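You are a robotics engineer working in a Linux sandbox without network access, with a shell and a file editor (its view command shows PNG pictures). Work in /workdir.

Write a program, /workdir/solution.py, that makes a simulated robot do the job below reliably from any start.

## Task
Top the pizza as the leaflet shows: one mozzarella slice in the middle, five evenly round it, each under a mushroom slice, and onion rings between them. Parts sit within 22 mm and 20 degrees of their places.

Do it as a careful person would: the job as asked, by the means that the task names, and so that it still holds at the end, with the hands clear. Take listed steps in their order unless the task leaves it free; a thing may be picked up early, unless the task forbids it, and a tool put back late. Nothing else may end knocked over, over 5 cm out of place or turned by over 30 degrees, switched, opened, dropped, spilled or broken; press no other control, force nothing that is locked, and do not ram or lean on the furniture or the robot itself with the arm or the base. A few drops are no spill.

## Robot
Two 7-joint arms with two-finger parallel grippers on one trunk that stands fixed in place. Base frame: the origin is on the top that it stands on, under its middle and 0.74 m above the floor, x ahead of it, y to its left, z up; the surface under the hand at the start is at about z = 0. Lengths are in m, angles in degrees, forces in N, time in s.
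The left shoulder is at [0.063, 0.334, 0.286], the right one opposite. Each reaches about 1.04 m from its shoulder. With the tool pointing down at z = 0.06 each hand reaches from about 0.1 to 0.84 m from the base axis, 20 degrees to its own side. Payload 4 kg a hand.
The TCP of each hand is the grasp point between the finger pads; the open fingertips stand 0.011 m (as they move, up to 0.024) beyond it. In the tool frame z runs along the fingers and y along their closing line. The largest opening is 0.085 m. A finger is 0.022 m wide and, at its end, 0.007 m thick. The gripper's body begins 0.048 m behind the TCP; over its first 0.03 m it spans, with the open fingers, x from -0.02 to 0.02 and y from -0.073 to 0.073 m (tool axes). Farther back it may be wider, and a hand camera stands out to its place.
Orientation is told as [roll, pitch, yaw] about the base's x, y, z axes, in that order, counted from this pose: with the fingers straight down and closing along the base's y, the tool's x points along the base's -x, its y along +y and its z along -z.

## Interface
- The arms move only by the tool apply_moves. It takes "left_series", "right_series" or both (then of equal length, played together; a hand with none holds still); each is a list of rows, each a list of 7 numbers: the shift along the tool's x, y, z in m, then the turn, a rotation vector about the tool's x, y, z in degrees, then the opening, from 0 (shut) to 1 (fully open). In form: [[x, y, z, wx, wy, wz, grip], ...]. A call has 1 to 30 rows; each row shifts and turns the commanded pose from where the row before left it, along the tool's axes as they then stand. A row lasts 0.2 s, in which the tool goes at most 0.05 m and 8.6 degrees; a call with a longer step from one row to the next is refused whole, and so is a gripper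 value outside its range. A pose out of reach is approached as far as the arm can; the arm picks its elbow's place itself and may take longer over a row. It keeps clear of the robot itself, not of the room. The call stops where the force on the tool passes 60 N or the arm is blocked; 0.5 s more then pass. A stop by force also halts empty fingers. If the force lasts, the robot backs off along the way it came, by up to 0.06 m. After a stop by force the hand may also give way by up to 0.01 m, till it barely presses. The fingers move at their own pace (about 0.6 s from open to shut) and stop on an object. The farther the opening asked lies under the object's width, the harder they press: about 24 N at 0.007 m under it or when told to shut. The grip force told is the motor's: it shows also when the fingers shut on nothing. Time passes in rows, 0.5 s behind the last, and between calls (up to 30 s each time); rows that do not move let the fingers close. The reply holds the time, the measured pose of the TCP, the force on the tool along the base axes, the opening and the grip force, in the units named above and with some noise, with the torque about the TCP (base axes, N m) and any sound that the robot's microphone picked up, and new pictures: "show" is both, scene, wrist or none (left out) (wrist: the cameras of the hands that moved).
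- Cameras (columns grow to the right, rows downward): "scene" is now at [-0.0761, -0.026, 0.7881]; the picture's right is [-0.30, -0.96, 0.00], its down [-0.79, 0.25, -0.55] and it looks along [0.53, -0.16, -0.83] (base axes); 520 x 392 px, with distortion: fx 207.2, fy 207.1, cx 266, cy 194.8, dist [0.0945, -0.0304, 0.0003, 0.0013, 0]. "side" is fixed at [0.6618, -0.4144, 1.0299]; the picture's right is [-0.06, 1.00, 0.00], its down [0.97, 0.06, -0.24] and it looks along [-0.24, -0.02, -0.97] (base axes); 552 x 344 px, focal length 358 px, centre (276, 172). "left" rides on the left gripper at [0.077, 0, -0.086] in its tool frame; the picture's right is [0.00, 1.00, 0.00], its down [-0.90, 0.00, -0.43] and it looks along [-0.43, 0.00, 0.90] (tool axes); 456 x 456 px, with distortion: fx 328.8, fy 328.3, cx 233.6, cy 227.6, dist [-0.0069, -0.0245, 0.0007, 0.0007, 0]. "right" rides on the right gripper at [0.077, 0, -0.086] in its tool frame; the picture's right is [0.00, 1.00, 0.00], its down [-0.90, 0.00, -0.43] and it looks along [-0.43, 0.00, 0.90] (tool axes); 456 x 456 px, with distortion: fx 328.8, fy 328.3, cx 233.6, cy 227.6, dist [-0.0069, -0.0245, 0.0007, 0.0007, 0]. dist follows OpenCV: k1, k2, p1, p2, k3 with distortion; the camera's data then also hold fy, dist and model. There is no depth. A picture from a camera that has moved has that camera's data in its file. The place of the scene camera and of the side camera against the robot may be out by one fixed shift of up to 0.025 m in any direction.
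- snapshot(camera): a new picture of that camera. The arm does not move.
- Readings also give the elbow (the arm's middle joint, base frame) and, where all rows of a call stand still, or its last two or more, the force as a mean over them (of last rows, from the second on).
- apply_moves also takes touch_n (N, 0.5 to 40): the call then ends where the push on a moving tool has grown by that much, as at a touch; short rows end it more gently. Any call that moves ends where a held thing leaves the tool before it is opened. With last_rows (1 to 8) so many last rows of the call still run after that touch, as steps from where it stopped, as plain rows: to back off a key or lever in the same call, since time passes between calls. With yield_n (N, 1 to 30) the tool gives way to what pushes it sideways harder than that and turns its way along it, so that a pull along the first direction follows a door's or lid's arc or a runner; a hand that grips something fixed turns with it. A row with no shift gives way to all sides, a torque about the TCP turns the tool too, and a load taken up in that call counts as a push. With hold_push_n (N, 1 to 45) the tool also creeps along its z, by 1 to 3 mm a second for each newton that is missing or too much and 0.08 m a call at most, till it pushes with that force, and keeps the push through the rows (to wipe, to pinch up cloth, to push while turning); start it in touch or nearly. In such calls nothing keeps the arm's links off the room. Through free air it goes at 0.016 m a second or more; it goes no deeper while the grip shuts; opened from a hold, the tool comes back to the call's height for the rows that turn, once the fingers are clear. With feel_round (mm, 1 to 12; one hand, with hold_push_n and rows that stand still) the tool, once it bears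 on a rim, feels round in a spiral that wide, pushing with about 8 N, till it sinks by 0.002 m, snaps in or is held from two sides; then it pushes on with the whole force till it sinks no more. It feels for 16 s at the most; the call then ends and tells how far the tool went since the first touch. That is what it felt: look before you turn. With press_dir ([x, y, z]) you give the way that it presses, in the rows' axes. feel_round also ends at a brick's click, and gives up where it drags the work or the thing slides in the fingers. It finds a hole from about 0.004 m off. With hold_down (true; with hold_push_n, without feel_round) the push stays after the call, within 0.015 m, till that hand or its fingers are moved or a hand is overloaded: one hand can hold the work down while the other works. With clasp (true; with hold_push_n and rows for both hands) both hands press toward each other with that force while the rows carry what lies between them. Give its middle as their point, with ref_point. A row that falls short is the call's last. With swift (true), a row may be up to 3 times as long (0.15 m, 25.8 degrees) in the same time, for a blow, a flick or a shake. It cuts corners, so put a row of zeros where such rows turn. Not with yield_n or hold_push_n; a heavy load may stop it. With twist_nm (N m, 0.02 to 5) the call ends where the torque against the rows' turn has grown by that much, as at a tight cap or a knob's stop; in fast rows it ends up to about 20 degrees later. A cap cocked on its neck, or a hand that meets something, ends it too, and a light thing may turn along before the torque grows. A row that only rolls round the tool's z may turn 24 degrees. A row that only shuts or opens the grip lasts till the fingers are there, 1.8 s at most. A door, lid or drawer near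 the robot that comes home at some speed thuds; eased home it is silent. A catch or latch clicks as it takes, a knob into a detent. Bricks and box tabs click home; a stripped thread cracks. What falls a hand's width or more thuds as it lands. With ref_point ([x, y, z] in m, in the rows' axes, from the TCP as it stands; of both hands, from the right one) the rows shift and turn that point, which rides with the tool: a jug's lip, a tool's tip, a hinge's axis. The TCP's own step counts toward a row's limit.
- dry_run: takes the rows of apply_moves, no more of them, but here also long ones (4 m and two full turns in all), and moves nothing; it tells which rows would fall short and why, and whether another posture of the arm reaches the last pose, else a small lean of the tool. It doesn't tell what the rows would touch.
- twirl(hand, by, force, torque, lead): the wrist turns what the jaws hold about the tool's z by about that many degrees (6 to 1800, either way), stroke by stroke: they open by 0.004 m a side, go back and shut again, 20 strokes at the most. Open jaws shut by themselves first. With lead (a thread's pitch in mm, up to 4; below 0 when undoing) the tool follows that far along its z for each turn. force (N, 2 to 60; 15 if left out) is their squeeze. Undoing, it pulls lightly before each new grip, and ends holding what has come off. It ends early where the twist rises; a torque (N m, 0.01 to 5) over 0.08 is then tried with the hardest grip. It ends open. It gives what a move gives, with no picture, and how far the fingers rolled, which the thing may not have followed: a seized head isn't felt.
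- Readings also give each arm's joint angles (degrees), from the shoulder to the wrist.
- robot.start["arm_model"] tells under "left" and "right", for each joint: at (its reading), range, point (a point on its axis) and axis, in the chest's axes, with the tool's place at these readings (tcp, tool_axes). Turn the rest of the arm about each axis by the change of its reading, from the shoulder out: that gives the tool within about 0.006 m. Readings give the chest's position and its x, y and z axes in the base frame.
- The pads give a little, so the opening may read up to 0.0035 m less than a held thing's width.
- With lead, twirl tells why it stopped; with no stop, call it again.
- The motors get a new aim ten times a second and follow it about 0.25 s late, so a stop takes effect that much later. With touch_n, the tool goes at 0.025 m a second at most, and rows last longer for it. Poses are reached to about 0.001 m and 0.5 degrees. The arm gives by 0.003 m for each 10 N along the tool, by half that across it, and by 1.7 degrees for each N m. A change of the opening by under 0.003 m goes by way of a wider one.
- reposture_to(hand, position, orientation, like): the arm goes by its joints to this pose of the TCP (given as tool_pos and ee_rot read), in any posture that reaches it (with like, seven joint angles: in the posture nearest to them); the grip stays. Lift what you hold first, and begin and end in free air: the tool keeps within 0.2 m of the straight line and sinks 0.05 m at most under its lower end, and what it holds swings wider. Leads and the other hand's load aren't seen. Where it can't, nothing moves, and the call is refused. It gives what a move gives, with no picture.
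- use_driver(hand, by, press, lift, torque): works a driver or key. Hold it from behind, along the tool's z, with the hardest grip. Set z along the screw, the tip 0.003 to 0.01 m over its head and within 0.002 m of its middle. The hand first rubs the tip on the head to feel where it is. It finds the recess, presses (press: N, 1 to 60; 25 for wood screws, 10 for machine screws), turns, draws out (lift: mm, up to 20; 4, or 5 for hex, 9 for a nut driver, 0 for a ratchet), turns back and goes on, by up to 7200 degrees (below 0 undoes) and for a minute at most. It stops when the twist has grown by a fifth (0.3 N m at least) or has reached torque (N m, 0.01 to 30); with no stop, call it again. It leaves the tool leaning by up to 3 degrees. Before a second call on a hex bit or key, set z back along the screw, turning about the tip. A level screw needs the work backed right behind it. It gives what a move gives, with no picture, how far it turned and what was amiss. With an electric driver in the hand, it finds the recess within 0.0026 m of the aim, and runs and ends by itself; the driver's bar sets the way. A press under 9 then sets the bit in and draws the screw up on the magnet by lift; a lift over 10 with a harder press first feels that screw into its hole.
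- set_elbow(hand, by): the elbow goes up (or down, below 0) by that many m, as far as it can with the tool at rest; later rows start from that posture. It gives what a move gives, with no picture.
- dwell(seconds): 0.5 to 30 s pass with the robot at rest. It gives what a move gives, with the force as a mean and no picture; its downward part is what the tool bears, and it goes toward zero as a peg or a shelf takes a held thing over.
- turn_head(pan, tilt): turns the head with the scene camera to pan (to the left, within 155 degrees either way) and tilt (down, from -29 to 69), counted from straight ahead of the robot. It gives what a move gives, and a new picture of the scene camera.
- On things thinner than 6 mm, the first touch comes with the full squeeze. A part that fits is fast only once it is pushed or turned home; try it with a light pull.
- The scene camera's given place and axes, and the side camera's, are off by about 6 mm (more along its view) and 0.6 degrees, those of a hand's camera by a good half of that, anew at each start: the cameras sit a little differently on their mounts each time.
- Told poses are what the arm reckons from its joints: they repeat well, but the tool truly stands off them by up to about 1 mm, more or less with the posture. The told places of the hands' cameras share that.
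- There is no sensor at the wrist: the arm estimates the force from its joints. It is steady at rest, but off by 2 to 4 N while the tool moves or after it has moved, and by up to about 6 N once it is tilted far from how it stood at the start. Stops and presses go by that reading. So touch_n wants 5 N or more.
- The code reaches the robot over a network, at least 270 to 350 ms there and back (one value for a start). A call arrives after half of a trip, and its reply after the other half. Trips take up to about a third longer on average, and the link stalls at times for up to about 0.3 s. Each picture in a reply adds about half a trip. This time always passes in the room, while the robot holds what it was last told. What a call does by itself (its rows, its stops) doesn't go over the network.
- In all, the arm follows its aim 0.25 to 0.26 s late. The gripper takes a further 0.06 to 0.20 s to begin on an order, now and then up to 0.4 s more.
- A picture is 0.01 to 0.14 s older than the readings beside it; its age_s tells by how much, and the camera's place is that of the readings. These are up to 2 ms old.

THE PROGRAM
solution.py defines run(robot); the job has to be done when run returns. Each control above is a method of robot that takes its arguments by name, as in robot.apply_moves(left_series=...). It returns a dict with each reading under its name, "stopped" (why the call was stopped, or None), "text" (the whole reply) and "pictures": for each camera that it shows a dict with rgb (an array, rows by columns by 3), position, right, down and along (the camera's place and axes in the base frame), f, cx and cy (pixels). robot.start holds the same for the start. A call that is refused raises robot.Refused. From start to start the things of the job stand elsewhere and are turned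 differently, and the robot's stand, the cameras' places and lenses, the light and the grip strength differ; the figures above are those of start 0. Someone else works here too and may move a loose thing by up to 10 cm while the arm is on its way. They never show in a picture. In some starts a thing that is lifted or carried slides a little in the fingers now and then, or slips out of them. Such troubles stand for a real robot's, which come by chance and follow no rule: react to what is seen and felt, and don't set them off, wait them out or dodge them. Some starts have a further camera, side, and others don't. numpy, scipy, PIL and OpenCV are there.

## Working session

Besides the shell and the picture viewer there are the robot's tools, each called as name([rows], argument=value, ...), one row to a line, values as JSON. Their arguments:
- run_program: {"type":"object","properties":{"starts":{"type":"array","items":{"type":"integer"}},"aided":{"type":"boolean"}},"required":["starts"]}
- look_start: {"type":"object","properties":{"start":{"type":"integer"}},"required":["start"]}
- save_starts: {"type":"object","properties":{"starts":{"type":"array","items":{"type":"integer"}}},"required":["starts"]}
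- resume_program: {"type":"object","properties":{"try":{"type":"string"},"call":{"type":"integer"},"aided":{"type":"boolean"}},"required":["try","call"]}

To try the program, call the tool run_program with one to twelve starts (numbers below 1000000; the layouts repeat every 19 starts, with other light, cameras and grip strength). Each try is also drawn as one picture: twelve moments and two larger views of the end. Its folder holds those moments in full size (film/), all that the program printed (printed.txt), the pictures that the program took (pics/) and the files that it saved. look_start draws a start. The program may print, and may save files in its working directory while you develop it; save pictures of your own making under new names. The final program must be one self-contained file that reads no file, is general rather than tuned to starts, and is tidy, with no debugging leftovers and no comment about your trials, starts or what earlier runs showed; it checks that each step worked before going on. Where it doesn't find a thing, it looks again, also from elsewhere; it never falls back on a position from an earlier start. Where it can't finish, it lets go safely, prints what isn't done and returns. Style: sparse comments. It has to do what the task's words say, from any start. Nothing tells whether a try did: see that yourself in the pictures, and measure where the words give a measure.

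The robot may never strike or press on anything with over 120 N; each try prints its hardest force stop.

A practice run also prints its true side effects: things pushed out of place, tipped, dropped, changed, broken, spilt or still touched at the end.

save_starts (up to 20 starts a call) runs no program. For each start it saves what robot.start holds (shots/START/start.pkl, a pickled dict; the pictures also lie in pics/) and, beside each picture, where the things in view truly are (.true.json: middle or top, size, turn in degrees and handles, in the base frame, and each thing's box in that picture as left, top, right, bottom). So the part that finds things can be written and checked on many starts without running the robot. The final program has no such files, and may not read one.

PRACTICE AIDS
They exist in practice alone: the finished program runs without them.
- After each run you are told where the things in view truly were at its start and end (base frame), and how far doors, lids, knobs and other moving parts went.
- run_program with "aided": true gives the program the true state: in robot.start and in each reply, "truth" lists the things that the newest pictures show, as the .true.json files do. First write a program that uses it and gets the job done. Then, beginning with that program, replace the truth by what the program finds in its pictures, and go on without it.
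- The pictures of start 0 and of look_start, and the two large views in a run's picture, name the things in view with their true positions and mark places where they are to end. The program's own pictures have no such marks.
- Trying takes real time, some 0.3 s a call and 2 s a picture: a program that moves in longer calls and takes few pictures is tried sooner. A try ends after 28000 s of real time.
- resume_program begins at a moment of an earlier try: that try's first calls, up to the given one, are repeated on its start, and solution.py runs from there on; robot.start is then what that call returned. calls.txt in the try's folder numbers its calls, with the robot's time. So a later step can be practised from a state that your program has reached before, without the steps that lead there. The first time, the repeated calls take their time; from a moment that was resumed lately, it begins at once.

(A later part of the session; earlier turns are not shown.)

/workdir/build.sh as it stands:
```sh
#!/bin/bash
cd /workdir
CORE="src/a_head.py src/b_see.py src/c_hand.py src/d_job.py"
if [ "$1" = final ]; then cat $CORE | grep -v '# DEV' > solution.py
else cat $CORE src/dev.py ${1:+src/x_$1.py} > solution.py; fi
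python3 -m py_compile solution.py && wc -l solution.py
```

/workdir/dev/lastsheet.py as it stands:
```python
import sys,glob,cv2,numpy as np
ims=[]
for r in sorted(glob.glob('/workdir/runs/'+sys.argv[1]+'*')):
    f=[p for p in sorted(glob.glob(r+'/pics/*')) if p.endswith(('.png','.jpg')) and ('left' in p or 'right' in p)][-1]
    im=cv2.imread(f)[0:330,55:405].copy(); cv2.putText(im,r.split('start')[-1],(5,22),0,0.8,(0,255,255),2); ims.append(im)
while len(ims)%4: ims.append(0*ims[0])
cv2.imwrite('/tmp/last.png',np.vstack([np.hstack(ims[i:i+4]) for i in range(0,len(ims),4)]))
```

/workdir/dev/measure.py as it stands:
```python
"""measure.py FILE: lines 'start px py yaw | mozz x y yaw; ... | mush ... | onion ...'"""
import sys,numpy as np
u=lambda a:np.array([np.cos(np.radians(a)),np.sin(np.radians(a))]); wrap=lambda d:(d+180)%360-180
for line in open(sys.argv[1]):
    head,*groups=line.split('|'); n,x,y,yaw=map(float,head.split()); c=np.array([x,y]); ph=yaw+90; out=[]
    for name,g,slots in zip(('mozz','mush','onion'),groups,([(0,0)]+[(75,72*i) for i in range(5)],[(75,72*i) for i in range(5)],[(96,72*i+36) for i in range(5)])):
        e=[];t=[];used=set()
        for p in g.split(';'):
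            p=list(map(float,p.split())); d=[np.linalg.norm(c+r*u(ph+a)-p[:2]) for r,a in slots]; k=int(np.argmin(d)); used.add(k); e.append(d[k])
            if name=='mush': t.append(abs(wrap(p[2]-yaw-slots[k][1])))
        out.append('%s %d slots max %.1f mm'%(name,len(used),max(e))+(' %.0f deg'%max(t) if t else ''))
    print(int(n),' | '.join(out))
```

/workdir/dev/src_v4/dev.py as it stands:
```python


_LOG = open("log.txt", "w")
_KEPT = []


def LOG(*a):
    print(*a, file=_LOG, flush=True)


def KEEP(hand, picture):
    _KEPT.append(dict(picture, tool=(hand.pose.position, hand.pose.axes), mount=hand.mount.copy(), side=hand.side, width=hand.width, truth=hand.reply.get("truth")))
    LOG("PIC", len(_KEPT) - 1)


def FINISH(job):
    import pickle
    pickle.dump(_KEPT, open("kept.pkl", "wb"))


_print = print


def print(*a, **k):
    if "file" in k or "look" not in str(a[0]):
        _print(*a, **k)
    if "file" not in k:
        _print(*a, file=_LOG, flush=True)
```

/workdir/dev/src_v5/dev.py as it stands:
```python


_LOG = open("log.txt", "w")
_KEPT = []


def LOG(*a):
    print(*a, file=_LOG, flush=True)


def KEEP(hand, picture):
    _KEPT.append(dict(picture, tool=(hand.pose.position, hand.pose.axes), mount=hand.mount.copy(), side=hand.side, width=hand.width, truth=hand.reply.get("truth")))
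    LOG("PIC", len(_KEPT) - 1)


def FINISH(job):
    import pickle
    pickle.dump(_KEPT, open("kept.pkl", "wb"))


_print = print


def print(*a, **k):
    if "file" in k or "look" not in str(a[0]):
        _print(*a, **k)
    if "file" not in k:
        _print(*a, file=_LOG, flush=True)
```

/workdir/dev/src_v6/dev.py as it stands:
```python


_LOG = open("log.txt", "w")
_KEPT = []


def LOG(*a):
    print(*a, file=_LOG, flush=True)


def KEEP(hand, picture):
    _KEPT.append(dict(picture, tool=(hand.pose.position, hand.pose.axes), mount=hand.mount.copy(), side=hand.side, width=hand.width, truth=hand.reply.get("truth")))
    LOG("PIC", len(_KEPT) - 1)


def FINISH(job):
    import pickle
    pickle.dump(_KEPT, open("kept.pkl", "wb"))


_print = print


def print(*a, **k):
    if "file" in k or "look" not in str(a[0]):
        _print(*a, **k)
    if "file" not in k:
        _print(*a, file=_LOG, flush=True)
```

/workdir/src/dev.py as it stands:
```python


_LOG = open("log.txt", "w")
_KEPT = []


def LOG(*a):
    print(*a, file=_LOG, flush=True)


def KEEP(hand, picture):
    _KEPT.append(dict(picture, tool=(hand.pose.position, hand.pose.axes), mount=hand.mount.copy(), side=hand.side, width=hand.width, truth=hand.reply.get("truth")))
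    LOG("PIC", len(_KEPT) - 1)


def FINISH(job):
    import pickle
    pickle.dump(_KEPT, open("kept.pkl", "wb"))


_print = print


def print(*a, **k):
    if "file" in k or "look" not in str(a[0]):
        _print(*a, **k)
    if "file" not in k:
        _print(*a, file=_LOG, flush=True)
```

View /tmp/last.png

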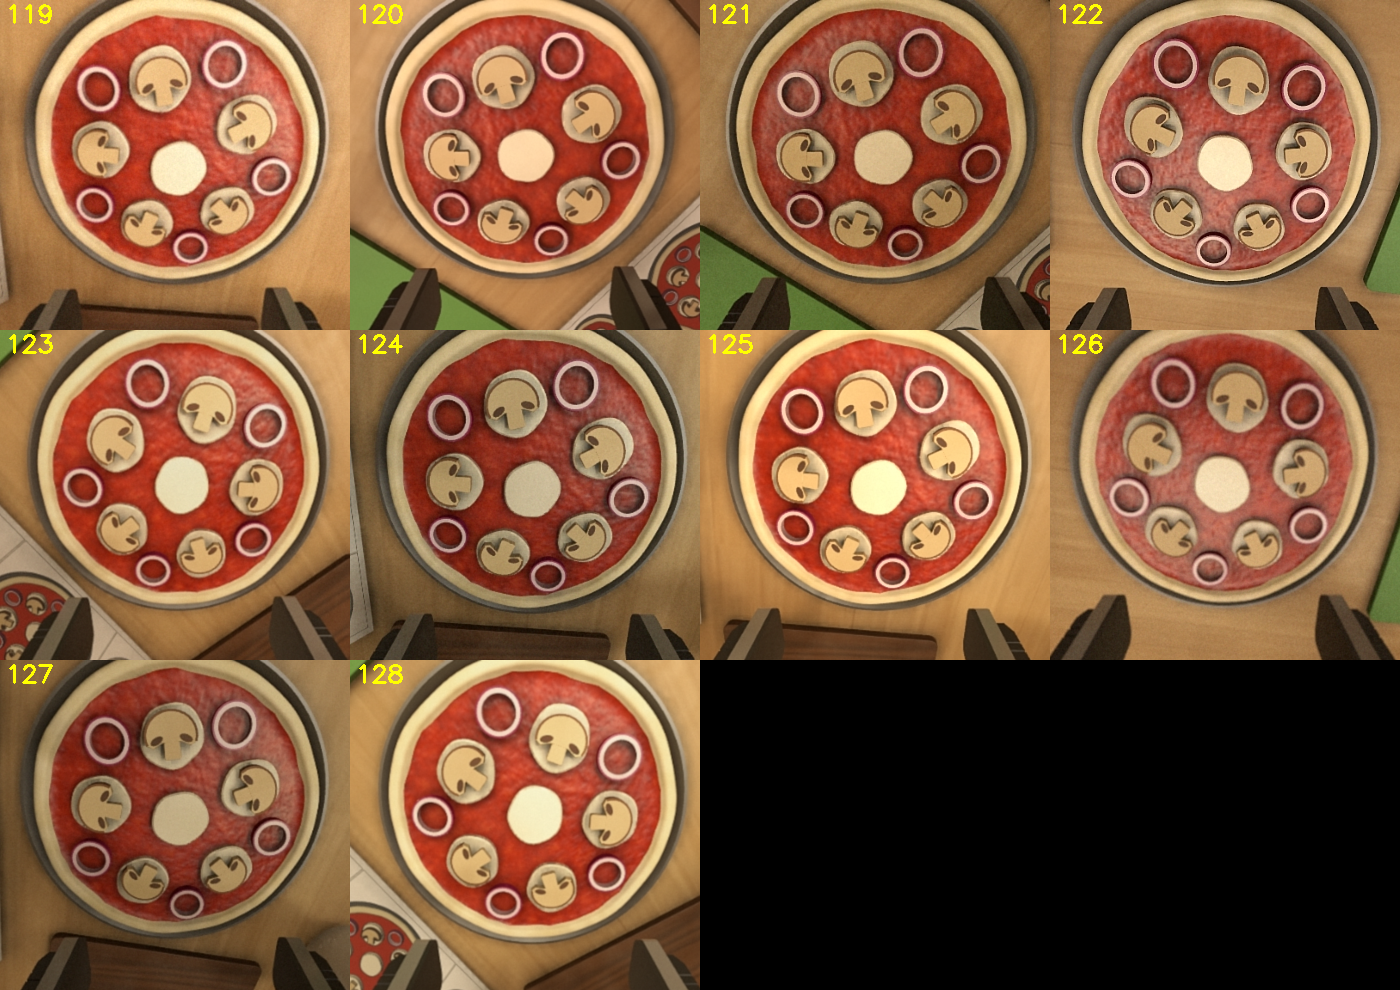

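run_program(starts=[129,130,131,132,133,134,135,136,137])

```text
start 129: the program ran to its end; ended at 579 s after 263 calls; force stops 0; side effects: none; picture: runs/040_start129/film.png
truly, at the start (base frame, m): pizza base middle [0.344, 0.027, 0.008], turned -94.0 degrees; mozzarella slice middle [0.248, 0.343, 0.017], turned 117.0 degrees; mozzarella slice middle [0.258, 0.256, 0.017], turned -176.0 degrees; mozzarella slice middle [0.337, 0.354, 0.017], turned -109.0 degrees; mozzarella slice middle [0.347, 0.266, 0.017], turned -42.0 degrees; mozzarella slice middle [0.426, 0.364, 0.017], turned 25.0 degrees; mozzarella slice middle [0.436, 0.277, 0.017], turned 92.0 degrees; mushroom slice middle [0.263, -0.182, 0.017], turned 110.0 degrees; mushroom slice middle [0.262, -0.249, 0.017], turned 177.0 degrees; mushroom slice middle [0.262, -0.318, 0.017], turned -116.0 degrees; mushroom slice middle [0.334, -0.182, 0.017], turned -49.0 degrees; mushroom slice middle [0.334, -0.25, 0.017], turned 18.0 degrees; onion ring middle [0.406, -0.182, 0.017], turned 110.0 degrees; onion ring middle [0.406, -0.25, 0.017], turned 177.0 degrees; onion ring middle [0.406, -0.318, 0.017], turned -116.0 degrees; onion ring middle [0.478, -0.182, 0.017], turned -49.0 degrees
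truly, at the end (base frame, m): pizza base middle [0.344, 0.027, 0.008], turned -94.0 degrees; mozzarella slice middle [0.282, 0.071, 0.015], turned -92.0 degrees; mozzarella slice middle [0.367, 0.1, 0.015], turned -95.0 degrees; mozzarella slice middle [0.418, 0.027, 0.015], turned -85.0 degrees; mozzarella slice middle [0.345, 0.029, 0.015], turned -87.0 degrees; mozzarella slice middle [0.366, -0.044, 0.015], turned -86.0 degrees; mozzarella slice middle [0.281, -0.016, 0.015], turned -93.0 degrees; mushroom slice middle [0.284, -0.016, 0.024], turned 126.0 degrees; mushroom slice middle [0.367, -0.045, 0.024], turned -163.0 degrees; mushroom slice middle [0.418, 0.026, 0.024], turned -90.0 degrees; mushroom slice middle [0.367, 0.098, 0.024], turned -18.0 degrees; mushroom slice middle [0.283, 0.07, 0.024], turned 53.0 degrees; onion ring middle [0.314, -0.063, 0.015], turned 123.0 degrees; onion ring middle [0.422, 0.084, 0.015], turned -162.0 degrees; onion ring middle [0.247, 0.028, 0.015], turned -54.0 degrees; onion ring middle [0.421, -0.03, 0.015], turned -34.0 degrees
The pizza is topped.

start 130: the program ran to its end; ended at 507 s after 203 calls; force stops 0; side effects: none; picture: runs/040_start130/film.png
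truly, at the start (base frame, m): pizza base middle [0.37, 0.03, 0.008], turned -90.0 degrees; mozzarella slice middle [0.242, 0.348, 0.017], turned 115.0 degrees; mozzarella slice middle [0.25, 0.261, 0.017], turned -178.0 degrees; mozzarella slice middle [0.331, 0.356, 0.017], turned -111.0 degrees; mozzarella slice middle [0.339, 0.269, 0.017], turned -44.0 degrees; mozzarella slice middle [0.421, 0.364, 0.017], turned 23.0 degrees; mozzarella slice middle [0.429, 0.277, 0.017], turned 90.0 degrees; mushroom slice middle [0.255, -0.2, 0.017], turned 113.0 degrees; mushroom slice middle [0.257, -0.268, 0.017], turned 180.0 degrees; mushroom slice middle [0.26, -0.336, 0.017], turned -113.0 degrees; mushroom slice middle [0.326, -0.198, 0.017], turned -46.0 degrees; mushroom slice middle [0.329, -0.266, 0.017], turned 21.0 degrees; onion ring middle [0.398, -0.194, 0.017], turned 113.0 degrees; onion ring middle [0.401, -0.262, 0.017], turned 180.0 degrees; onion ring middle [0.404, -0.33, 0.017], turned -113.0 degrees; onion ring middle [0.47, -0.191, 0.017], turned -46.0 degrees
truly, at the end (base frame, m): pizza base middle [0.37, 0.03, 0.008], turned -90.0 degrees; mozzarella slice middle [0.309, 0.074, 0.015], turned -88.0 degrees; mozzarella slice middle [0.306, -0.018, 0.015], turned -88.0 degrees; mozzarella slice middle [0.394, 0.101, 0.015], turned -86.0 degrees; mozzarella slice middle [0.368, 0.03, 0.015], turned -92.0 degrees; mozzarella slice middle [0.445, 0.029, 0.015], turned -94.0 degrees; mozzarella slice middle [0.392, -0.042, 0.015], turned -86.0 degrees; mushroom slice middle [0.308, -0.013, 0.024], turned 127.0 degrees; mushroom slice middle [0.393, -0.04, 0.024], turned -162.0 degrees; mushroom slice middle [0.446, 0.029, 0.024], turned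 -90.0 degrees; mushroom slice middle [0.392, 0.102, 0.024], turned -18.0 degrees; mushroom slice middle [0.31, 0.075, 0.024], turned 54.0 degrees; onion ring middle [0.448, 0.086, 0.015], turned 133.0 degrees; onion ring middle [0.274, 0.029, 0.015], turned 176.0 degrees; onion ring middle [0.445, -0.03, 0.015], turned -74.0 degrees; onion ring middle [0.341, -0.062, 0.015], turned -30.0 degrees
The pizza is topped.

start 131: the program ran to its end; ended at 478 s after 197 calls; force stops 0; side effects: none; picture: runs/040_start131/film.png
truly, at the start (base frame, m): pizza base middle [0.346, 0.027, 0.008], turned -88.0 degrees; mozzarella slice middle [0.278, 0.362, 0.017], turned 102.0 degrees; mozzarella slice middle [0.266, 0.275, 0.017], turned 169.0 degrees; mozzarella slice middle [0.367, 0.35, 0.017], turned -124.0 degrees; mozzarella slice middle [0.355, 0.263, 0.017], turned -57.0 degrees; mozzarella slice middle [0.456, 0.338, 0.017], turned 10.0 degrees; mozzarella slice middle [0.445, 0.251, 0.017], turned 77.0 degrees; mushroom slice middle [0.257, -0.198, 0.017], turned 110.0 degrees; mushroom slice middle [0.257, -0.265, 0.017], turned 177.0 degrees; mushroom slice middle [0.257, -0.334, 0.017], turned -116.0 degrees; mushroom slice middle [0.328, -0.198, 0.017], turned -49.0 degrees; mushroom slice middle [0.329, -0.266, 0.017], turned 18.0 degrees; onion ring middle [0.4, -0.197, 0.017], turned 110.0 degrees; onion ring middle [0.401, -0.265, 0.017], turned 177.0 degrees; onion ring middle [0.401, -0.333, 0.017], turned -116.0 degrees; onion ring middle [0.472, -0.196, 0.017], turned -49.0 degrees
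truly, at the end (base frame, m): pizza base middle [0.346, 0.027, 0.008], turned -88.0 degrees; mozzarella slice middle [0.289, -0.018, 0.015], turned -96.0 degrees; mozzarella slice middle [0.371, 0.097, 0.015], turned -89.0 degrees; mozzarella slice middle [0.423, 0.028, 0.015], turned -93.0 degrees; mozzarella slice middle [0.345, 0.029, 0.015], turned -88.0 degrees; mozzarella slice middle [0.287, 0.072, 0.015], turned -92.0 degrees; mozzarella slice middle [0.37, -0.043, 0.015], turned -94.0 degrees; mushroom slice middle [0.286, -0.018, 0.024], turned 125.0 degrees; mushroom slice middle [0.371, -0.045, 0.024], turned -162.0 degrees; mushroom slice middle [0.422, 0.028, 0.024], turned -91.0 degrees; mushroom slice middle [0.369, 0.097, 0.024], turned -18.0 degrees; mushroom slice middle [0.287, 0.07, 0.024], turned 54.0 degrees; onion ring middle [0.252, 0.026, 0.015], turned 96.0 degrees; onion ring middle [0.425, 0.083, 0.015], turned -162.0 degrees; onion ring middle [0.426, -0.029, 0.015], turned -75.0 degrees; onion ring middle [0.317, -0.064, 0.015], turned -18.0 degrees
The pizza is topped.

start 132: the program ran to its end; ended at 520 s after 210 calls; force stops 0; side effects: none; picture: runs/040_start132/film.png
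truly, at the start (base frame, m): pizza base middle [0.345, 0.034, 0.008], turned -89.0 degrees; mozzarella slice middle [0.285, 0.346, 0.017], turned 111.0 degrees; mozzarella slice middle [0.288, 0.258, 0.017], turned 178.0 degrees; mozzarella slice middle [0.375, 0.348, 0.017], turned -115.0 degrees; mozzarella slice middle [0.378, 0.26, 0.017], turned -48.0 degrees; mozzarella slice middle [0.481, 0.348, 0.017], turned 154.0 degrees; mozzarella slice middle [0.468, 0.262, 0.017], turned 86.0 degrees; mushroom slice middle [0.263, -0.182, 0.017], turned 110.0 degrees; mushroom slice middle [0.262, -0.249, 0.017], turned 177.0 degrees; mushroom slice middle [0.262, -0.318, 0.017], turned -116.0 degrees; mushroom slice middle [0.334, -0.182, 0.017], turned -49.0 degrees; mushroom slice middle [0.334, -0.25, 0.017], turned 18.0 degrees; onion ring middle [0.406, -0.182, 0.017], turned 110.0 degrees; onion ring middle [0.406, -0.25, 0.017], turned 177.0 degrees; onion ring middle [0.406, -0.318, 0.017], turned -116.0 degrees; onion ring middle [0.478, -0.182, 0.017], turned -49.0 degrees
truly, at the end (base frame, m): pizza base middle [0.345, 0.034, 0.008], turned -89.0 degrees; mozzarella slice middle [0.283, -0.009, 0.015], turned -95.0 degrees; mozzarella slice middle [0.369, 0.106, 0.015], turned -88.0 degrees; mozzarella slice middle [0.285, 0.079, 0.015], turned -94.0 degrees; mozzarella slice middle [0.345, 0.033, 0.015], turned -88.0 degrees; mozzarella slice middle [0.421, 0.034, 0.015], turned -91.0 degrees; mozzarella slice middle [0.368, -0.038, 0.015], turned -86.0 degrees; mushroom slice middle [0.286, -0.008, 0.024], turned 126.0 degrees; mushroom slice middle [0.367, -0.041, 0.024], turned -162.0 degrees; mushroom slice middle [0.42, 0.033, 0.024],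 turned -90.0 degrees; mushroom slice middle [0.368, 0.105, 0.024], turned -18.0 degrees; mushroom slice middle [0.284, 0.078, 0.024], turned 54.0 degrees; onion ring middle [0.249, 0.033, 0.015], turned 157.0 degrees; onion ring middle [0.423, 0.089, 0.015], turned -90.0 degrees; onion ring middle [0.423, -0.022, 0.015], turned -73.0 degrees; onion ring middle [0.316, 0.125, 0.015], turned -1.0 degrees
The pizza is topped.

start 133: the program ran to its end; ended at 473 s after 200 calls; force stops 0; side effects: none; picture: runs/040_start133/film.png
truly, at the start (base frame, m): pizza base middle [0.487, -0.336, 0.008], turned -43.0 degrees; mozzarella slice middle [0.207, -0.161, 0.017], turned 154.0 degrees; mozzarella slice middle [0.268, -0.224, 0.017], turned -139.0 degrees; mozzarella slice middle [0.271, -0.098, 0.017], turned -72.0 degrees; mozzarella slice middle [0.333, -0.161, 0.017], turned -5.0 degrees; mozzarella slice middle [0.336, -0.035, 0.017], turned 62.0 degrees; mozzarella slice middle [0.397, -0.098, 0.017], turned 129.0 degrees; mushroom slice middle [0.569, -0.559, 0.017], turned 157.0 degrees; mushroom slice middle [0.618, -0.606, 0.017], turned -136.0 degrees; mushroom slice middle [0.667, -0.653, 0.017], turned -69.0 degrees; mushroom slice middle [0.618, -0.508, 0.017], turned -2.0 degrees; mushroom slice middle [0.668, -0.554, 0.017], turned 65.0 degrees; onion ring middle [0.668, -0.455, 0.017], turned 157.0 degrees; onion ring middle [0.717, -0.501, 0.017], turned -136.0 degrees; onion ring middle [0.767, -0.548, 0.017], turned -69.0 degrees; onion ring middle [0.717, -0.402, 0.017], turned -2.0 degrees
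truly, at the end (base frame, m): pizza base middle [0.487, -0.336, 0.008], turned -43.0 degrees; mozzarella slice middle [0.476, -0.41, 0.015], turned -47.0 degrees; mozzarella slice middle [0.452, -0.27, 0.015], turned -46.0 degrees; mozzarella slice middle [0.414, -0.348, 0.015], turned 113.0 degrees; mozzarella slice middle [0.487, -0.329, 0.015], turned -43.0 degrees; mozzarella slice middle [0.539, -0.283, 0.015], turned -42.0 degrees; mozzarella slice middle [0.554, -0.37, 0.015], turned -41.0 degrees; mushroom slice middle [0.476, -0.412, 0.024], turned 171.0 degrees; mushroom slice middle [0.555, -0.37, 0.024], turned -117.0 degrees; mushroom slice middle [0.541, -0.282, 0.024], turned -44.0 degrees; mushroom slice middle [0.453, -0.271, 0.024], turned 28.0 degrees; mushroom slice middle [0.414, -0.349, 0.024], turned 99.0 degrees; onion ring middle [0.402, -0.293, 0.015], turned -151.0 degrees; onion ring middle [0.42, -0.405, 0.015], turned -139.0 degrees; onion ring middle [0.533, -0.421, 0.015], turned -28.0 degrees; onion ring middle [0.583, -0.321, 0.015], turned -26.0 degrees
The mozzarella slice was not found as expected; looking again.
The pizza is topped.

start 134: the program ran to its end; ended at 487 s after 195 calls; force stops 0; side effects: none; picture: runs/040_start134/film.png
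truly, at the start (base frame, m): pizza base middle [0.346, 0.039, 0.008], turned -88.0 degrees; mozzarella slice middle [0.272, 0.363, 0.017], turned 107.0 degrees; mozzarella slice middle [0.267, 0.275, 0.017], turned 174.0 degrees; mozzarella slice middle [0.362, 0.357, 0.017], turned -119.0 degrees; mozzarella slice middle [0.357, 0.269, 0.017], turned -52.0 degrees; mozzarella slice middle [0.452, 0.352, 0.017], turned 15.0 degrees; mozzarella slice middle [0.446, 0.264, 0.017], turned 82.0 degrees; mushroom slice middle [0.263, -0.182, 0.017], turned 110.0 degrees; mushroom slice middle [0.262, -0.249, 0.017], turned 177.0 degrees; mushroom slice middle [0.262, -0.318, 0.017], turned -116.0 degrees; mushroom slice middle [0.334, -0.182, 0.017], turned -49.0 degrees; mushroom slice middle [0.334, -0.25, 0.017], turned 18.0 degrees; onion ring middle [0.406, -0.182, 0.017], turned 110.0 degrees; onion ring middle [0.406, -0.25, 0.017], turned 177.0 degrees; onion ring middle [0.406, -0.318, 0.017], turned -116.0 degrees; onion ring middle [0.478, -0.182, 0.017], turned -49.0 degrees
truly, at the end (base frame, m): pizza base middle [0.346, 0.039, 0.008], turned -88.0 degrees; mozzarella slice middle [0.284, -0.003, 0.015], turned -97.0 degrees; mozzarella slice middle [0.369, 0.111, 0.015], turned -95.0 degrees; mozzarella slice middle [0.421, 0.037, 0.015], turned -88.0 degrees; mozzarella slice middle [0.345, 0.04, 0.015], turned -94.0 degrees; mozzarella slice middle [0.287, 0.085, 0.015], turned -86.0 degrees; mozzarella slice middle [0.368, -0.033, 0.015], turned -87.0 degrees; mushroom slice middle [0.284, -0.005, 0.024], turned 125.0 degrees; mushroom slice middle [0.368, -0.033, 0.024], turned -163.0 degrees; mushroom slice middle [0.422, 0.037, 0.024],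 turned -91.0 degrees; mushroom slice middle [0.37, 0.109, 0.024], turned -19.0 degrees; mushroom slice middle [0.285, 0.082, 0.024], turned 53.0 degrees; onion ring middle [0.425, 0.093, 0.015], turned 131.0 degrees; onion ring middle [0.316, -0.053, 0.015], turned -171.0 degrees; onion ring middle [0.25, 0.041, 0.015], turned -54.0 degrees; onion ring middle [0.423, -0.021, 0.015], turned -43.0 degrees
The pizza is topped.

start 135: the program ran to its end; ended at 511 s after 209 calls; force stops 0; side effects: none; picture: runs/040_start135/film.png
truly, at the start (base frame, m): pizza base middle [0.365, 0.029, 0.008], turned -89.0 degrees; mozzarella slice middle [0.253, 0.335, 0.017], turned 110.0 degrees; mozzarella slice middle [0.254, 0.247, 0.017], turned 177.0 degrees; mozzarella slice middle [0.343, 0.336, 0.017], turned -116.0 degrees; mozzarella slice middle [0.344, 0.248, 0.017], turned -49.0 degrees; mozzarella slice middle [0.433, 0.337, 0.017], turned 18.0 degrees; mozzarella slice middle [0.434, 0.249, 0.017], turned 85.0 degrees; mushroom slice middle [0.264, -0.18, 0.017], turned 110.0 degrees; mushroom slice middle [0.264, -0.248, 0.017], turned 177.0 degrees; mushroom slice middle [0.263, -0.316, 0.017], turned -116.0 degrees; mushroom slice middle [0.335, -0.181, 0.017], turned -49.0 degrees; mushroom slice middle [0.336, -0.249, 0.017], turned 18.0 degrees; onion ring middle [0.408, -0.181, 0.017], turned 110.0 degrees; onion ring middle [0.407, -0.249, 0.017], turned 177.0 degrees; onion ring middle [0.407, -0.317, 0.017], turned -116.0 degrees; onion ring middle [0.48, -0.181, 0.017], turned -49.0 degrees
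truly, at the end (base frame, m): pizza base middle [0.365, 0.029, 0.008], turned -89.0 degrees; mozzarella slice middle [0.44, 0.028, 0.015], turned -94.0 degrees; mozzarella slice middle [0.303, 0.076, 0.015], turned -89.0 degrees; mozzarella slice middle [0.389, 0.101, 0.015], turned -86.0 degrees; mozzarella slice middle [0.364, 0.031, 0.015], turned -94.0 degrees; mozzarella slice middle [0.387, -0.041, 0.015], turned -94.0 degrees; mozzarella slice middle [0.304, -0.013, 0.015], turned -85.0 degrees; mushroom slice middle [0.305, -0.013, 0.024], turned 125.0 degrees; mushroom slice middle [0.388, -0.045, 0.024], turned -163.0 degrees; mushroom slice middle [0.439, 0.029, 0.024], turned -91.0 degrees; mushroom slice middle [0.388, 0.101, 0.024], turned -19.0 degrees; mushroom slice middle [0.304, 0.074, 0.024], turned 54.0 degrees; onion ring middle [0.334, -0.062, 0.015], turned 122.0 degrees; onion ring middle [0.442, 0.086, 0.015], turned -152.0 degrees; onion ring middle [0.269, 0.031, 0.015], turned -54.0 degrees; onion ring middle [0.441, -0.029, 0.015], turned -40.0 degrees
The pizza is topped.

start 136: the program ran to its end; ended at 582 s after 231 calls; force stops 0; side effects: none; picture: runs/040_start136/film.png
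truly, at the start (base frame, m): pizza base middle [0.399, -0.246, 0.008], turned -45.0 degrees; mozzarella slice middle [0.126, -0.087, 0.017], turned 157.0 degrees; mozzarella slice middle [0.19, -0.147, 0.017], turned -136.0 degrees; mozzarella slice middle [0.188, -0.021, 0.017], turned -69.0 degrees; mozzarella slice middle [0.251, -0.082, 0.017], turned -2.0 degrees; mozzarella slice middle [0.249, 0.044, 0.017], turned 65.0 degrees; mozzarella slice middle [0.313, -0.016, 0.017], turned 132.0 degrees; mushroom slice middle [0.491, -0.473, 0.017], turned 155.0 degrees; mushroom slice middle [0.538, -0.521, 0.017], turned -138.0 degrees; mushroom slice middle [0.586, -0.57, 0.017], turned -71.0 degrees; mushroom slice middle [0.542, -0.423, 0.017], turned -4.0 degrees; mushroom slice middle [0.59, -0.471, 0.017], turned 63.0 degrees; onion ring middle [0.593, -0.372, 0.017], turned 155.0 degrees; onion ring middle [0.641, -0.42, 0.017], turned -138.0 degrees; onion ring middle [0.689, -0.468, 0.017], turned -71.0 degrees; onion ring middle [0.643, -0.321, 0.017], turned -4.0 degrees
truly, at the end (base frame, m): pizza base middle [0.399, -0.246, 0.008], turned -45.0 degrees; mozzarella slice middle [0.387, -0.319, 0.015], turned -41.0 degrees; mozzarella slice middle [0.452, -0.193, 0.015], turned -48.0 degrees; mozzarella slice middle [0.325, -0.256, 0.015], turned -40.0 degrees; mozzarella slice middle [0.399, -0.248, 0.015], turned -42.0 degrees; mozzarella slice middle [0.365, -0.177, 0.015], turned -48.0 degrees; mozzarella slice middle [0.465, -0.277, 0.015], turned -42.0 degrees; mushroom slice middle [0.388, -0.319, 0.024], turned 171.0 degrees; mushroom slice middle [0.466, -0.279, 0.024], turned -118.0 degrees; mushroom slice middle [0.452, -0.192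, 0.024], turned -45.0 degrees; mushroom slice middle [0.366, -0.179, 0.024], turned 25.0 degrees; mushroom slice middle [0.326, -0.257, 0.024], turned 99.0 degrees; onion ring middle [0.332, -0.314, 0.015], turned 135.0 degrees; onion ring middle [0.443, -0.33, 0.015], turned -124.0 degrees; onion ring middle [0.313, -0.202, 0.015], turned -20.0 degrees; onion ring middle [0.494, -0.23, 0.015], turned 23.0 degrees
The mushroom slice slipped out of the fingers; looking for it.
The mushroom slice slipped out of the fingers; looking for it.
The pizza is topped.

start 137: the program ran to its end; ended at 493 s after 203 calls; force stops 0; side effects: none; picture: runs/040_start137/film.png
truly, at the start (base frame, m): pizza base middle [0.417, -0.247, 0.008], turned -45.0 degrees; mozzarella slice middle [0.117, -0.116, 0.017], turned 159.0 degrees; mozzarella slice middle [0.183, -0.174, 0.017], turned -134.0 degrees; mozzarella slice middle [0.177, -0.048, 0.017], turned -67.0 degrees; mozzarella slice middle [0.243, -0.106, 0.017], turned 0.0 degrees; mozzarella slice middle [0.236, 0.019, 0.017], turned 67.0 degrees; mozzarella slice middle [0.302, -0.039, 0.017], turned 134.0 degrees; mushroom slice middle [0.491, -0.473, 0.017], turned 155.0 degrees; mushroom slice middle [0.538, -0.521, 0.017], turned -138.0 degrees; mushroom slice middle [0.586, -0.57, 0.017], turned -71.0 degrees; mushroom slice middle [0.542, -0.423, 0.017], turned -4.0 degrees; mushroom slice middle [0.59, -0.471, 0.017], turned 63.0 degrees; onion ring middle [0.593, -0.372, 0.017], turned 155.0 degrees; onion ring middle [0.641, -0.42, 0.017], turned -138.0 degrees; onion ring middle [0.689, -0.468, 0.017], turned -71.0 degrees; onion ring middle [0.643, -0.321, 0.017], turned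 -4.0 degrees
truly, at the end (base frame, m): pizza base middle [0.417, -0.247, 0.008], turned -45.0 degrees; mozzarella slice middle [0.406, -0.321, 0.015], turned -47.0 degrees; mozzarella slice middle [0.381, -0.18, 0.015], turned -52.0 degrees; mozzarella slice middle [0.47, -0.193, 0.015], turned -41.0 degrees; mozzarella slice middle [0.42, -0.248, 0.015], turned -48.0 degrees; mozzarella slice middle [0.344, -0.26, 0.015], turned -42.0 degrees; mozzarella slice middle [0.484, -0.28, 0.015], turned -42.0 degrees; mushroom slice middle [0.406, -0.32, 0.024], turned 171.0 degrees; mushroom slice middle [0.484, -0.281, 0.024], turned -116.0 degrees; mushroom slice middle [0.47, -0.194, 0.024], turned -45.0 degrees; mushroom slice middle [0.383, -0.181, 0.024], turned 27.0 degrees; mushroom slice middle [0.344, -0.259, 0.024], turned 99.0 degrees; onion ring middle [0.351, -0.316, 0.015], turned 138.0 degrees; onion ring middle [0.463, -0.333, 0.015], turned -124.0 degrees; onion ring middle [0.332, -0.204, 0.015], turned -23.0 degrees; onion ring middle [0.513, -0.233, 0.015], turned 6.0 degrees
The mozzarella slice slipped out of the fingers; looking for it.
The pizza is topped.
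```

```bash
cd /workdir && ls runs/039_start124/pics | head -30; cat runs/039_start124/printed.txt; head -40 runs/039_start124/calls.txt | cut -c1-160
```

```text
000_left.json
000_left.png
000_right.json
000_right.png
000_scene.json
000_scene.png
000_side.json
000_side.png
010_left.json
010_left.png
013_left.json
013_left.png
018_left.json
018_left.png
020_left.json
020_left.png
024_left.json
024_left.png
028_left.json
028_left.png
033_left.json
033_left.png
038_left.json
038_left.png
042_left.json
042_left.png
048_left.json
048_left.png
052_left.json
052_left.png
The pizza is topped.
1 2.4 s set_elbow
2 9.2 s apply_moves
3 10.2 s set_elbow
4 12.0 s set_elbow
5 18.9 s apply_moves
6 20.5 s apply_moves
7 20.9 s dry_run
8 23.4 s apply_moves
9 24.8 s dry_run
10 29.4 s apply_moves
11 30.0 s dry_run
12 36.9 s apply_moves
13 38.9 s apply_moves
14 41.0 s dry_run
15 43.5 s apply_moves
16 45.0 s dry_run
17 45.3 s dry_run
18 51.0 s apply_moves
19 53.8 s apply_moves
20 55.3 s apply_moves
21 59.2 s apply_moves
22 62.6 s apply_moves
23 63.9 s apply_moves
24 64.2 s dry_run
25 66.8 s apply_moves
26 69.4 s set_elbow
27 70.7 s dry_run
28 71.0 s dry_run
29 74.3 s apply_moves
30 77.1 s apply_moves
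31 78.6 s apply_moves
32 82.2 s apply_moves
33 85.6 s apply_moves
34 86.8 s apply_moves
35 87.2 s dry_run
36 89.9 s apply_moves
37 92.4 s dry_run
38 92.8 s dry_run
39 96.7 s apply_moves
40 99.6 s apply_moves
```

```bash
cd /workdir && cmp solution.py dev/final_v2.py && cat > dev/end040.txt <<'E'
129 344 27 -94 | 282 71;367 100;418 27;345 29;366 -44;281 -16 | 284 -16 126;367 -45 -163;418 26 -90;367 98 -18;283 70 53 | 314 -63;422 84;247 28;421 -30
130 370 30 -90 | 309 74;306 -18;394 101;368 30;445 29;392 -42 | 308 -13 127;393 -40 -162;446 29 -90;392 102 -18;310 75 54 | 448 86;274 29;445 -30;341 -62
131 346 27 -88 | 289 -18;371 97;423 28;345 29;287 72;370 -43 | 286 -18 125;371 -45 -162;422 28 -91;369 97 -18;287 70 54 | 252 26;425 83;426 -29;317 -64
132 345 34 -89 | 283 -9;369 106;285 79;345 33;421 34;368 -38 | 286 -8 126;367 -41 -162;420 33 -90;368 105 -18;284 78 54 | 249 33;423 89;423 -22;316 125
133 487 -336 -43 | 476 -410;452 -270;414 -348;487 -329;539 -283;554 -370 | 476 -412 171;555 -370 -117;541 -282 -44;453 -271 28;414 -349 99 | 402 -293;420 -405;533 -421;583 -321
134 346 39 -88 | 284 -3;369 111;421 37;345 40;287 85;368 -33 | 284 -5 125;368 -33 -163;422 37 -91;370 109 -19;285 82 53 | 425 93;316 -53;250 41;423 -21
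135 365 29 -89 | 440 28;303 76;389 101;364 31;387 -41;304 -13 | 305 -13 125;388 -45 -163;439 29 -91;388 101 -19;304 74 54 | 334 -62;442 86;269 31;441 -29
136 399 -246 -45 | 387 -319;452 -193;325 -256;399 -248;365 -177;465 -277 | 388 -319 171;466 -279 -118;452 -192 -45;366 -179 25;326 -257 99 | 332 -314;443 -330;313 -202;494 -230
137 417 -247 -45 | 406 -321;381 -180;470 -193;420 -248;344 -260;484 -280 | 406 -320 171;484 -281 -116;470 -194 -45;383 -181 27;344 -259 99 | 351 -316;463 -333;332 -204;513 -233
E
python3 dev/measure.py dev/end040.txt; python3 dev/lastsheet.py 040
```

```text
129 mozz 6 slots max 6.2 mm | mush 5 slots max 6.3 mm 4 deg | onion 4 slots max 7.0 mm
130 mozz 6 slots max 5.1 mm | mush 5 slots max 1.7 mm 1 deg | onion 4 slots max 4.5 mm
131 mozz 6 slots max 4.8 mm | mush 5 slots max 3.4 mm 3 deg | onion 4 slots max 4.6 mm
132 mozz 6 slots max 3.0 mm | mush 5 slots max 4.7 mm 1 deg | onion 4 slots max 3.1 mm
133 mozz 6 slots max 7.0 mm | mush 5 slots max 3.0 mm 2 deg | onion 4 slots max 3.8 mm
134 mozz 6 slots max 5.2 mm | mush 5 slots max 4.7 mm 3 deg | onion 4 slots max 6.8 mm
135 mozz 6 slots max 4.0 mm | mush 5 slots max 3.4 mm 2 deg | onion 4 slots max 3.9 mm
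136 mozz 6 slots max 3.2 mm | mush 5 slots max 1.3 mm 2 deg | onion 4 slots max 1.6 mm
137 mozz 6 slots max 3.2 mm | mush 5 slots max 1.3 mm 1 deg | onion 4 slots max 2.5 mm
```

View /tmp/last.png

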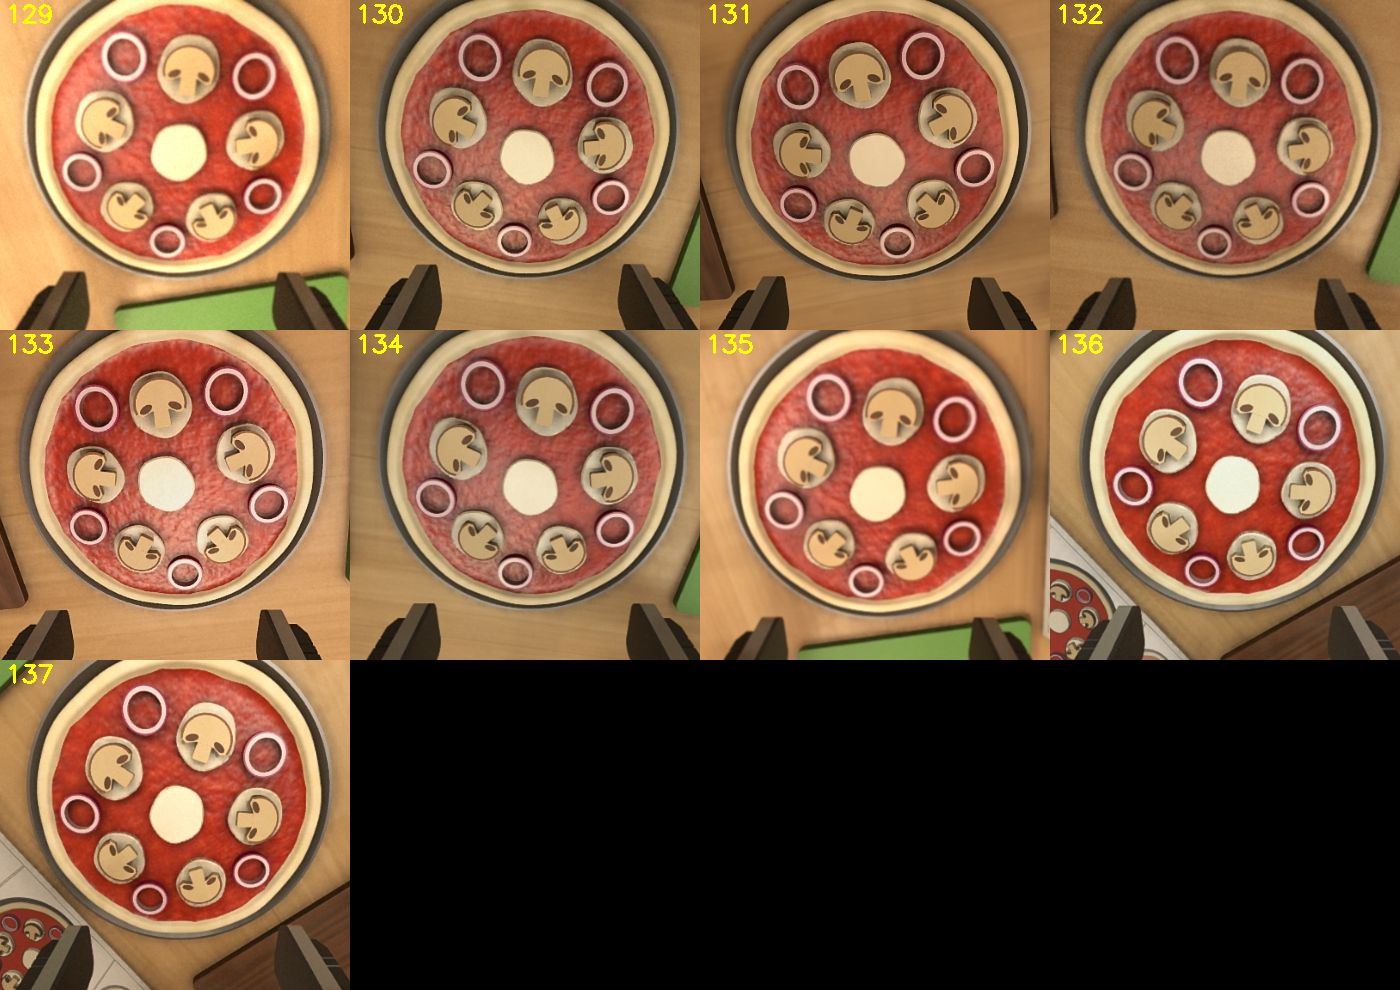

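```bash
cd /workdir && ./build.sh && cat dev/check.py | head -40
```

```text
1445 solution.py
"""check.py RUN... : end state from the last truth of an aided run"""
import sys,os,glob; sys.path.insert(0,'/workdir/dev')
from load import *
def judge(T):
    P=[t for t in T if 'pizza' in t['name']][0]; c=np.array(P['centre']); ph=P['yaw']+90; out=[]; ok=True
    for kind in S.KINDS:
        e=[];y=[];tl=[]; slots=[s for s in S.SLOTS if s.kind is kind]; used=set()
        for t in T:
            if t['name']!=kind.name: continue
            s=min(slots,key=lambda s:S.apart(c+s.radius*S.unit(ph+s.angle),t['centre'])); used.add(s)
            e.append(S.apart(c+s.radius*S.unit(ph+s.angle),t['centre'])*1000); y.append(abs(S.wrap(t['yaw']-ph-s.yaw))); tl.append(max(t.get('tilt',0),0))
            if abs(t['centre'][2]-s.support-kind.thick/2)>.004: ok=False; out.append('Z!')
        if not e: out.append(kind.name[:4]+' none'); ok=False; continue
        ok&=max(e)<22 and len(used)>=(4 if kind is S.ONION else len(slots)) and max(tl)<20 and (kind is not S.MUSHROOM or max(y)<20)
        out.append('%s %d: %.0fmm%s tilt %.0f'%(kind.name[:4],len(used),max(e),'' if kind is S.ONION else ' yaw %.0f'%max(y),max(tl)))
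    return ('OK  ' if ok else 'BAD ')+' | '.join(out)
if __name__=='__main__':
    for a in sys.argv[1:]:
        for r in sorted(glob.glob('/workdir/runs/'+a+'*')):
            try: k=kept(os.path.basename(r))[-1]
            except Exception as e: print(r,e); continue
            print(os.path.basename(r),judge(k['truth'] if isinstance(k['truth'],list) else k['truth']['things']))
```

run_program(starts=[124,133,106], aided=true)

```text
start 124: the program ran to its end; ended at 460 s after 197 calls; force stops 0; side effects: none; picture: runs/041_start124/film.png
truly, at the start (base frame, m): pizza base middle [0.4, -0.176, 0.008], turned -45.0 degrees; mozzarella slice middle [0.127, -0.01, 0.017], turned 156.0 degrees; mozzarella slice middle [0.191, -0.071, 0.017], turned -137.0 degrees; mozzarella slice middle [0.19, 0.055, 0.017], turned -70.0 degrees; mozzarella slice middle [0.253, -0.006, 0.017], turned -3.0 degrees; mozzarella slice middle [0.252, 0.12, 0.017], turned 64.0 degrees; mozzarella slice middle [0.315, 0.059, 0.017], turned 131.0 degrees; mushroom slice middle [0.502, -0.415, 0.017], turned 157.0 degrees; mushroom slice middle [0.551, -0.462, 0.017], turned -136.0 degrees; mushroom slice middle [0.6, -0.509, 0.017], turned -69.0 degrees; mushroom slice middle [0.551, -0.363, 0.017], turned -2.0 degrees; mushroom slice middle [0.601, -0.41, 0.017], turned 65.0 degrees; onion ring middle [0.601, -0.311, 0.017], turned 157.0 degrees; onion ring middle [0.65, -0.358, 0.017], turned -136.0 degrees; onion ring middle [0.699, -0.404, 0.017], turned -69.0 degrees; onion ring middle [0.65, -0.258, 0.017], turned -2.0 degrees
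truly, at the end (base frame, m): pizza base middle [0.4, -0.176, 0.008], turned -45.0 degrees; mozzarella slice middle [0.466, -0.212, 0.015], turned -51.0 degrees; mozzarella slice middle [0.452, -0.123, 0.015], turned -43.0 degrees; mozzarella slice middle [0.397, -0.176, 0.015], turned -43.0 degrees; mozzarella slice middle [0.387, -0.25, 0.015], turned -46.0 degrees; mozzarella slice middle [0.365, -0.108, 0.015], turned 104.0 degrees; mozzarella slice middle [0.326, -0.185, 0.015], turned -41.0 degrees; mushroom slice middle [0.387, -0.249, 0.024], turned 170.0 degrees; mushroom slice middle [0.466, -0.211, 0.024], turned -117.0 degrees; mushroom slice middle [0.454, -0.123, 0.024], turned -46.0 degrees; mushroom slice middle [0.365, -0.108, 0.024], turned 27.0 degrees; mushroom slice middle [0.328, -0.186, 0.024], turned 98.0 degrees; onion ring middle [0.315, -0.13, 0.015], turned -167.0 degrees; onion ring middle [0.417, -0.082, 0.015], turned -116.0 degrees; onion ring middle [0.495, -0.161, 0.015], turned 11.0 degrees; onion ring middle [0.332, -0.244, 0.015], turned 26.0 degrees
The pizza is topped.

start 133: the program ran to its end; ended at 439 s after 192 calls; force stops 0; side effects: none; picture: runs/041_start133/film.png
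truly, at the start (base frame, m): pizza base middle [0.487, -0.336, 0.008], turned -43.0 degrees; mozzarella slice middle [0.207, -0.161, 0.017], turned 154.0 degrees; mozzarella slice middle [0.268, -0.224, 0.017], turned -139.0 degrees; mozzarella slice middle [0.271, -0.098, 0.017], turned -72.0 degrees; mozzarella slice middle [0.333, -0.161, 0.017], turned -5.0 degrees; mozzarella slice middle [0.336, -0.035, 0.017], turned 62.0 degrees; mozzarella slice middle [0.397, -0.098, 0.017], turned 129.0 degrees; mushroom slice middle [0.569, -0.559, 0.017], turned 157.0 degrees; mushroom slice middle [0.618, -0.606, 0.017], turned -136.0 degrees; mushroom slice middle [0.667, -0.653, 0.017], turned -69.0 degrees; mushroom slice middle [0.618, -0.508, 0.017], turned -2.0 degrees; mushroom slice middle [0.668, -0.554, 0.017], turned 65.0 degrees; onion ring middle [0.668, -0.455, 0.017], turned 157.0 degrees; onion ring middle [0.717, -0.501, 0.017], turned -136.0 degrees; onion ring middle [0.767, -0.548, 0.017], turned -69.0 degrees; onion ring middle [0.717, -0.402, 0.017], turned -2.0 degrees
truly, at the end (base frame, m): pizza base middle [0.487, -0.336, 0.008], turned -43.0 degrees; mozzarella slice middle [0.476, -0.41, 0.015], turned -42.0 degrees; mozzarella slice middle [0.453, -0.27, 0.015], turned -47.0 degrees; mozzarella slice middle [0.54, -0.281, 0.015], turned -47.0 degrees; mozzarella slice middle [0.487, -0.328, 0.015], turned -45.0 degrees; mozzarella slice middle [0.414, -0.349, 0.015], turned -41.0 degrees; mozzarella slice middle [0.556, -0.37, 0.015], turned -47.0 degrees; mushroom slice middle [0.476, -0.411, 0.024], turned 172.0 degrees; mushroom slice middle [0.555, -0.369, 0.024], turned -116.0 degrees; mushroom slice middle [0.54, -0.281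, 0.024], turned -44.0 degrees; mushroom slice middle [0.454, -0.271, 0.024], turned 27.0 degrees; mushroom slice middle [0.414, -0.348, 0.024], turned 100.0 degrees; onion ring middle [0.422, -0.405, 0.015], turned 150.0 degrees; onion ring middle [0.533, -0.421, 0.015], turned -122.0 degrees; onion ring middle [0.402, -0.293, 0.015], turned 3.0 degrees; onion ring middle [0.583, -0.321, 0.015], turned -21.0 degrees
The pizza is topped.

start 106: the program ran to its end; ended at 675 s after 296 calls; force stops 0; side effects: none; picture: runs/041_start106/film.png
truly, at the start (base frame, m): pizza base middle [0.43, -0.23, 0.008], turned -49.0 degrees; mozzarella slice middle [0.157, -0.056, 0.017], turned 159.0 degrees; mozzarella slice middle [0.223, -0.114, 0.017], turned -134.0 degrees; mozzarella slice middle [0.216, 0.012, 0.017], turned -67.0 degrees; mozzarella slice middle [0.282, -0.046, 0.017], turned 0.0 degrees; mozzarella slice middle [0.275, 0.08, 0.017], turned 67.0 degrees; mozzarella slice middle [0.342, 0.022, 0.017], turned 134.0 degrees; mushroom slice middle [0.532, -0.441, 0.017], turned 150.0 degrees; mushroom slice middle [0.575, -0.494, 0.017], turned -143.0 degrees; mushroom slice middle [0.618, -0.546, 0.017], turned -76.0 degrees; mushroom slice middle [0.587, -0.396, 0.017], turned -9.0 degrees; mushroom slice middle [0.631, -0.448, 0.017], turned 58.0 degrees; onion ring middle [0.642, -0.35, 0.017], turned 150.0 degrees; onion ring middle [0.686, -0.402, 0.017], turned -143.0 degrees; onion ring middle [0.729, -0.454, 0.017], turned -76.0 degrees; onion ring middle [0.697, -0.304, 0.017], turned -9.0 degrees
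truly, at the end (base frame, m): pizza base middle [0.43, -0.23, 0.008], turned -49.0 degrees; mozzarella slice middle [0.417, -0.304, 0.015], turned -48.0 degrees; mozzarella slice middle [0.395, -0.163, 0.015], turned -45.0 degrees; mozzarella slice middle [0.355, -0.24, 0.015], turned 112.0 degrees; mozzarella slice middle [0.429, -0.227, 0.015], turned -43.0 degrees; mozzarella slice middle [0.483, -0.178, 0.015], turned -42.0 degrees; mozzarella slice middle [0.496, -0.266, 0.015], turned -45.0 degrees; mushroom slice middle [0.417, -0.303, 0.024], turned 171.0 degrees; mushroom slice middle [0.497, -0.265, 0.024], turned -117.0 degrees; mushroom slice middle [0.483, -0.178, 0.024], turned -46.0 degrees; mushroom slice middle [0.396, -0.163, 0.024], turned 27.0 degrees; mushroom slice middle [0.357, -0.241, 0.024], turned 99.0 degrees; onion ring middle [0.345, -0.186, 0.015], turned -177.0 degrees; onion ring middle [0.447, -0.135, 0.015], turned -120.0 degrees; onion ring middle [0.362, -0.298, 0.015], turned -85.0 degrees; onion ring middle [0.526, -0.216, 0.015], turned -3.0 degrees
The pizza is topped.
```

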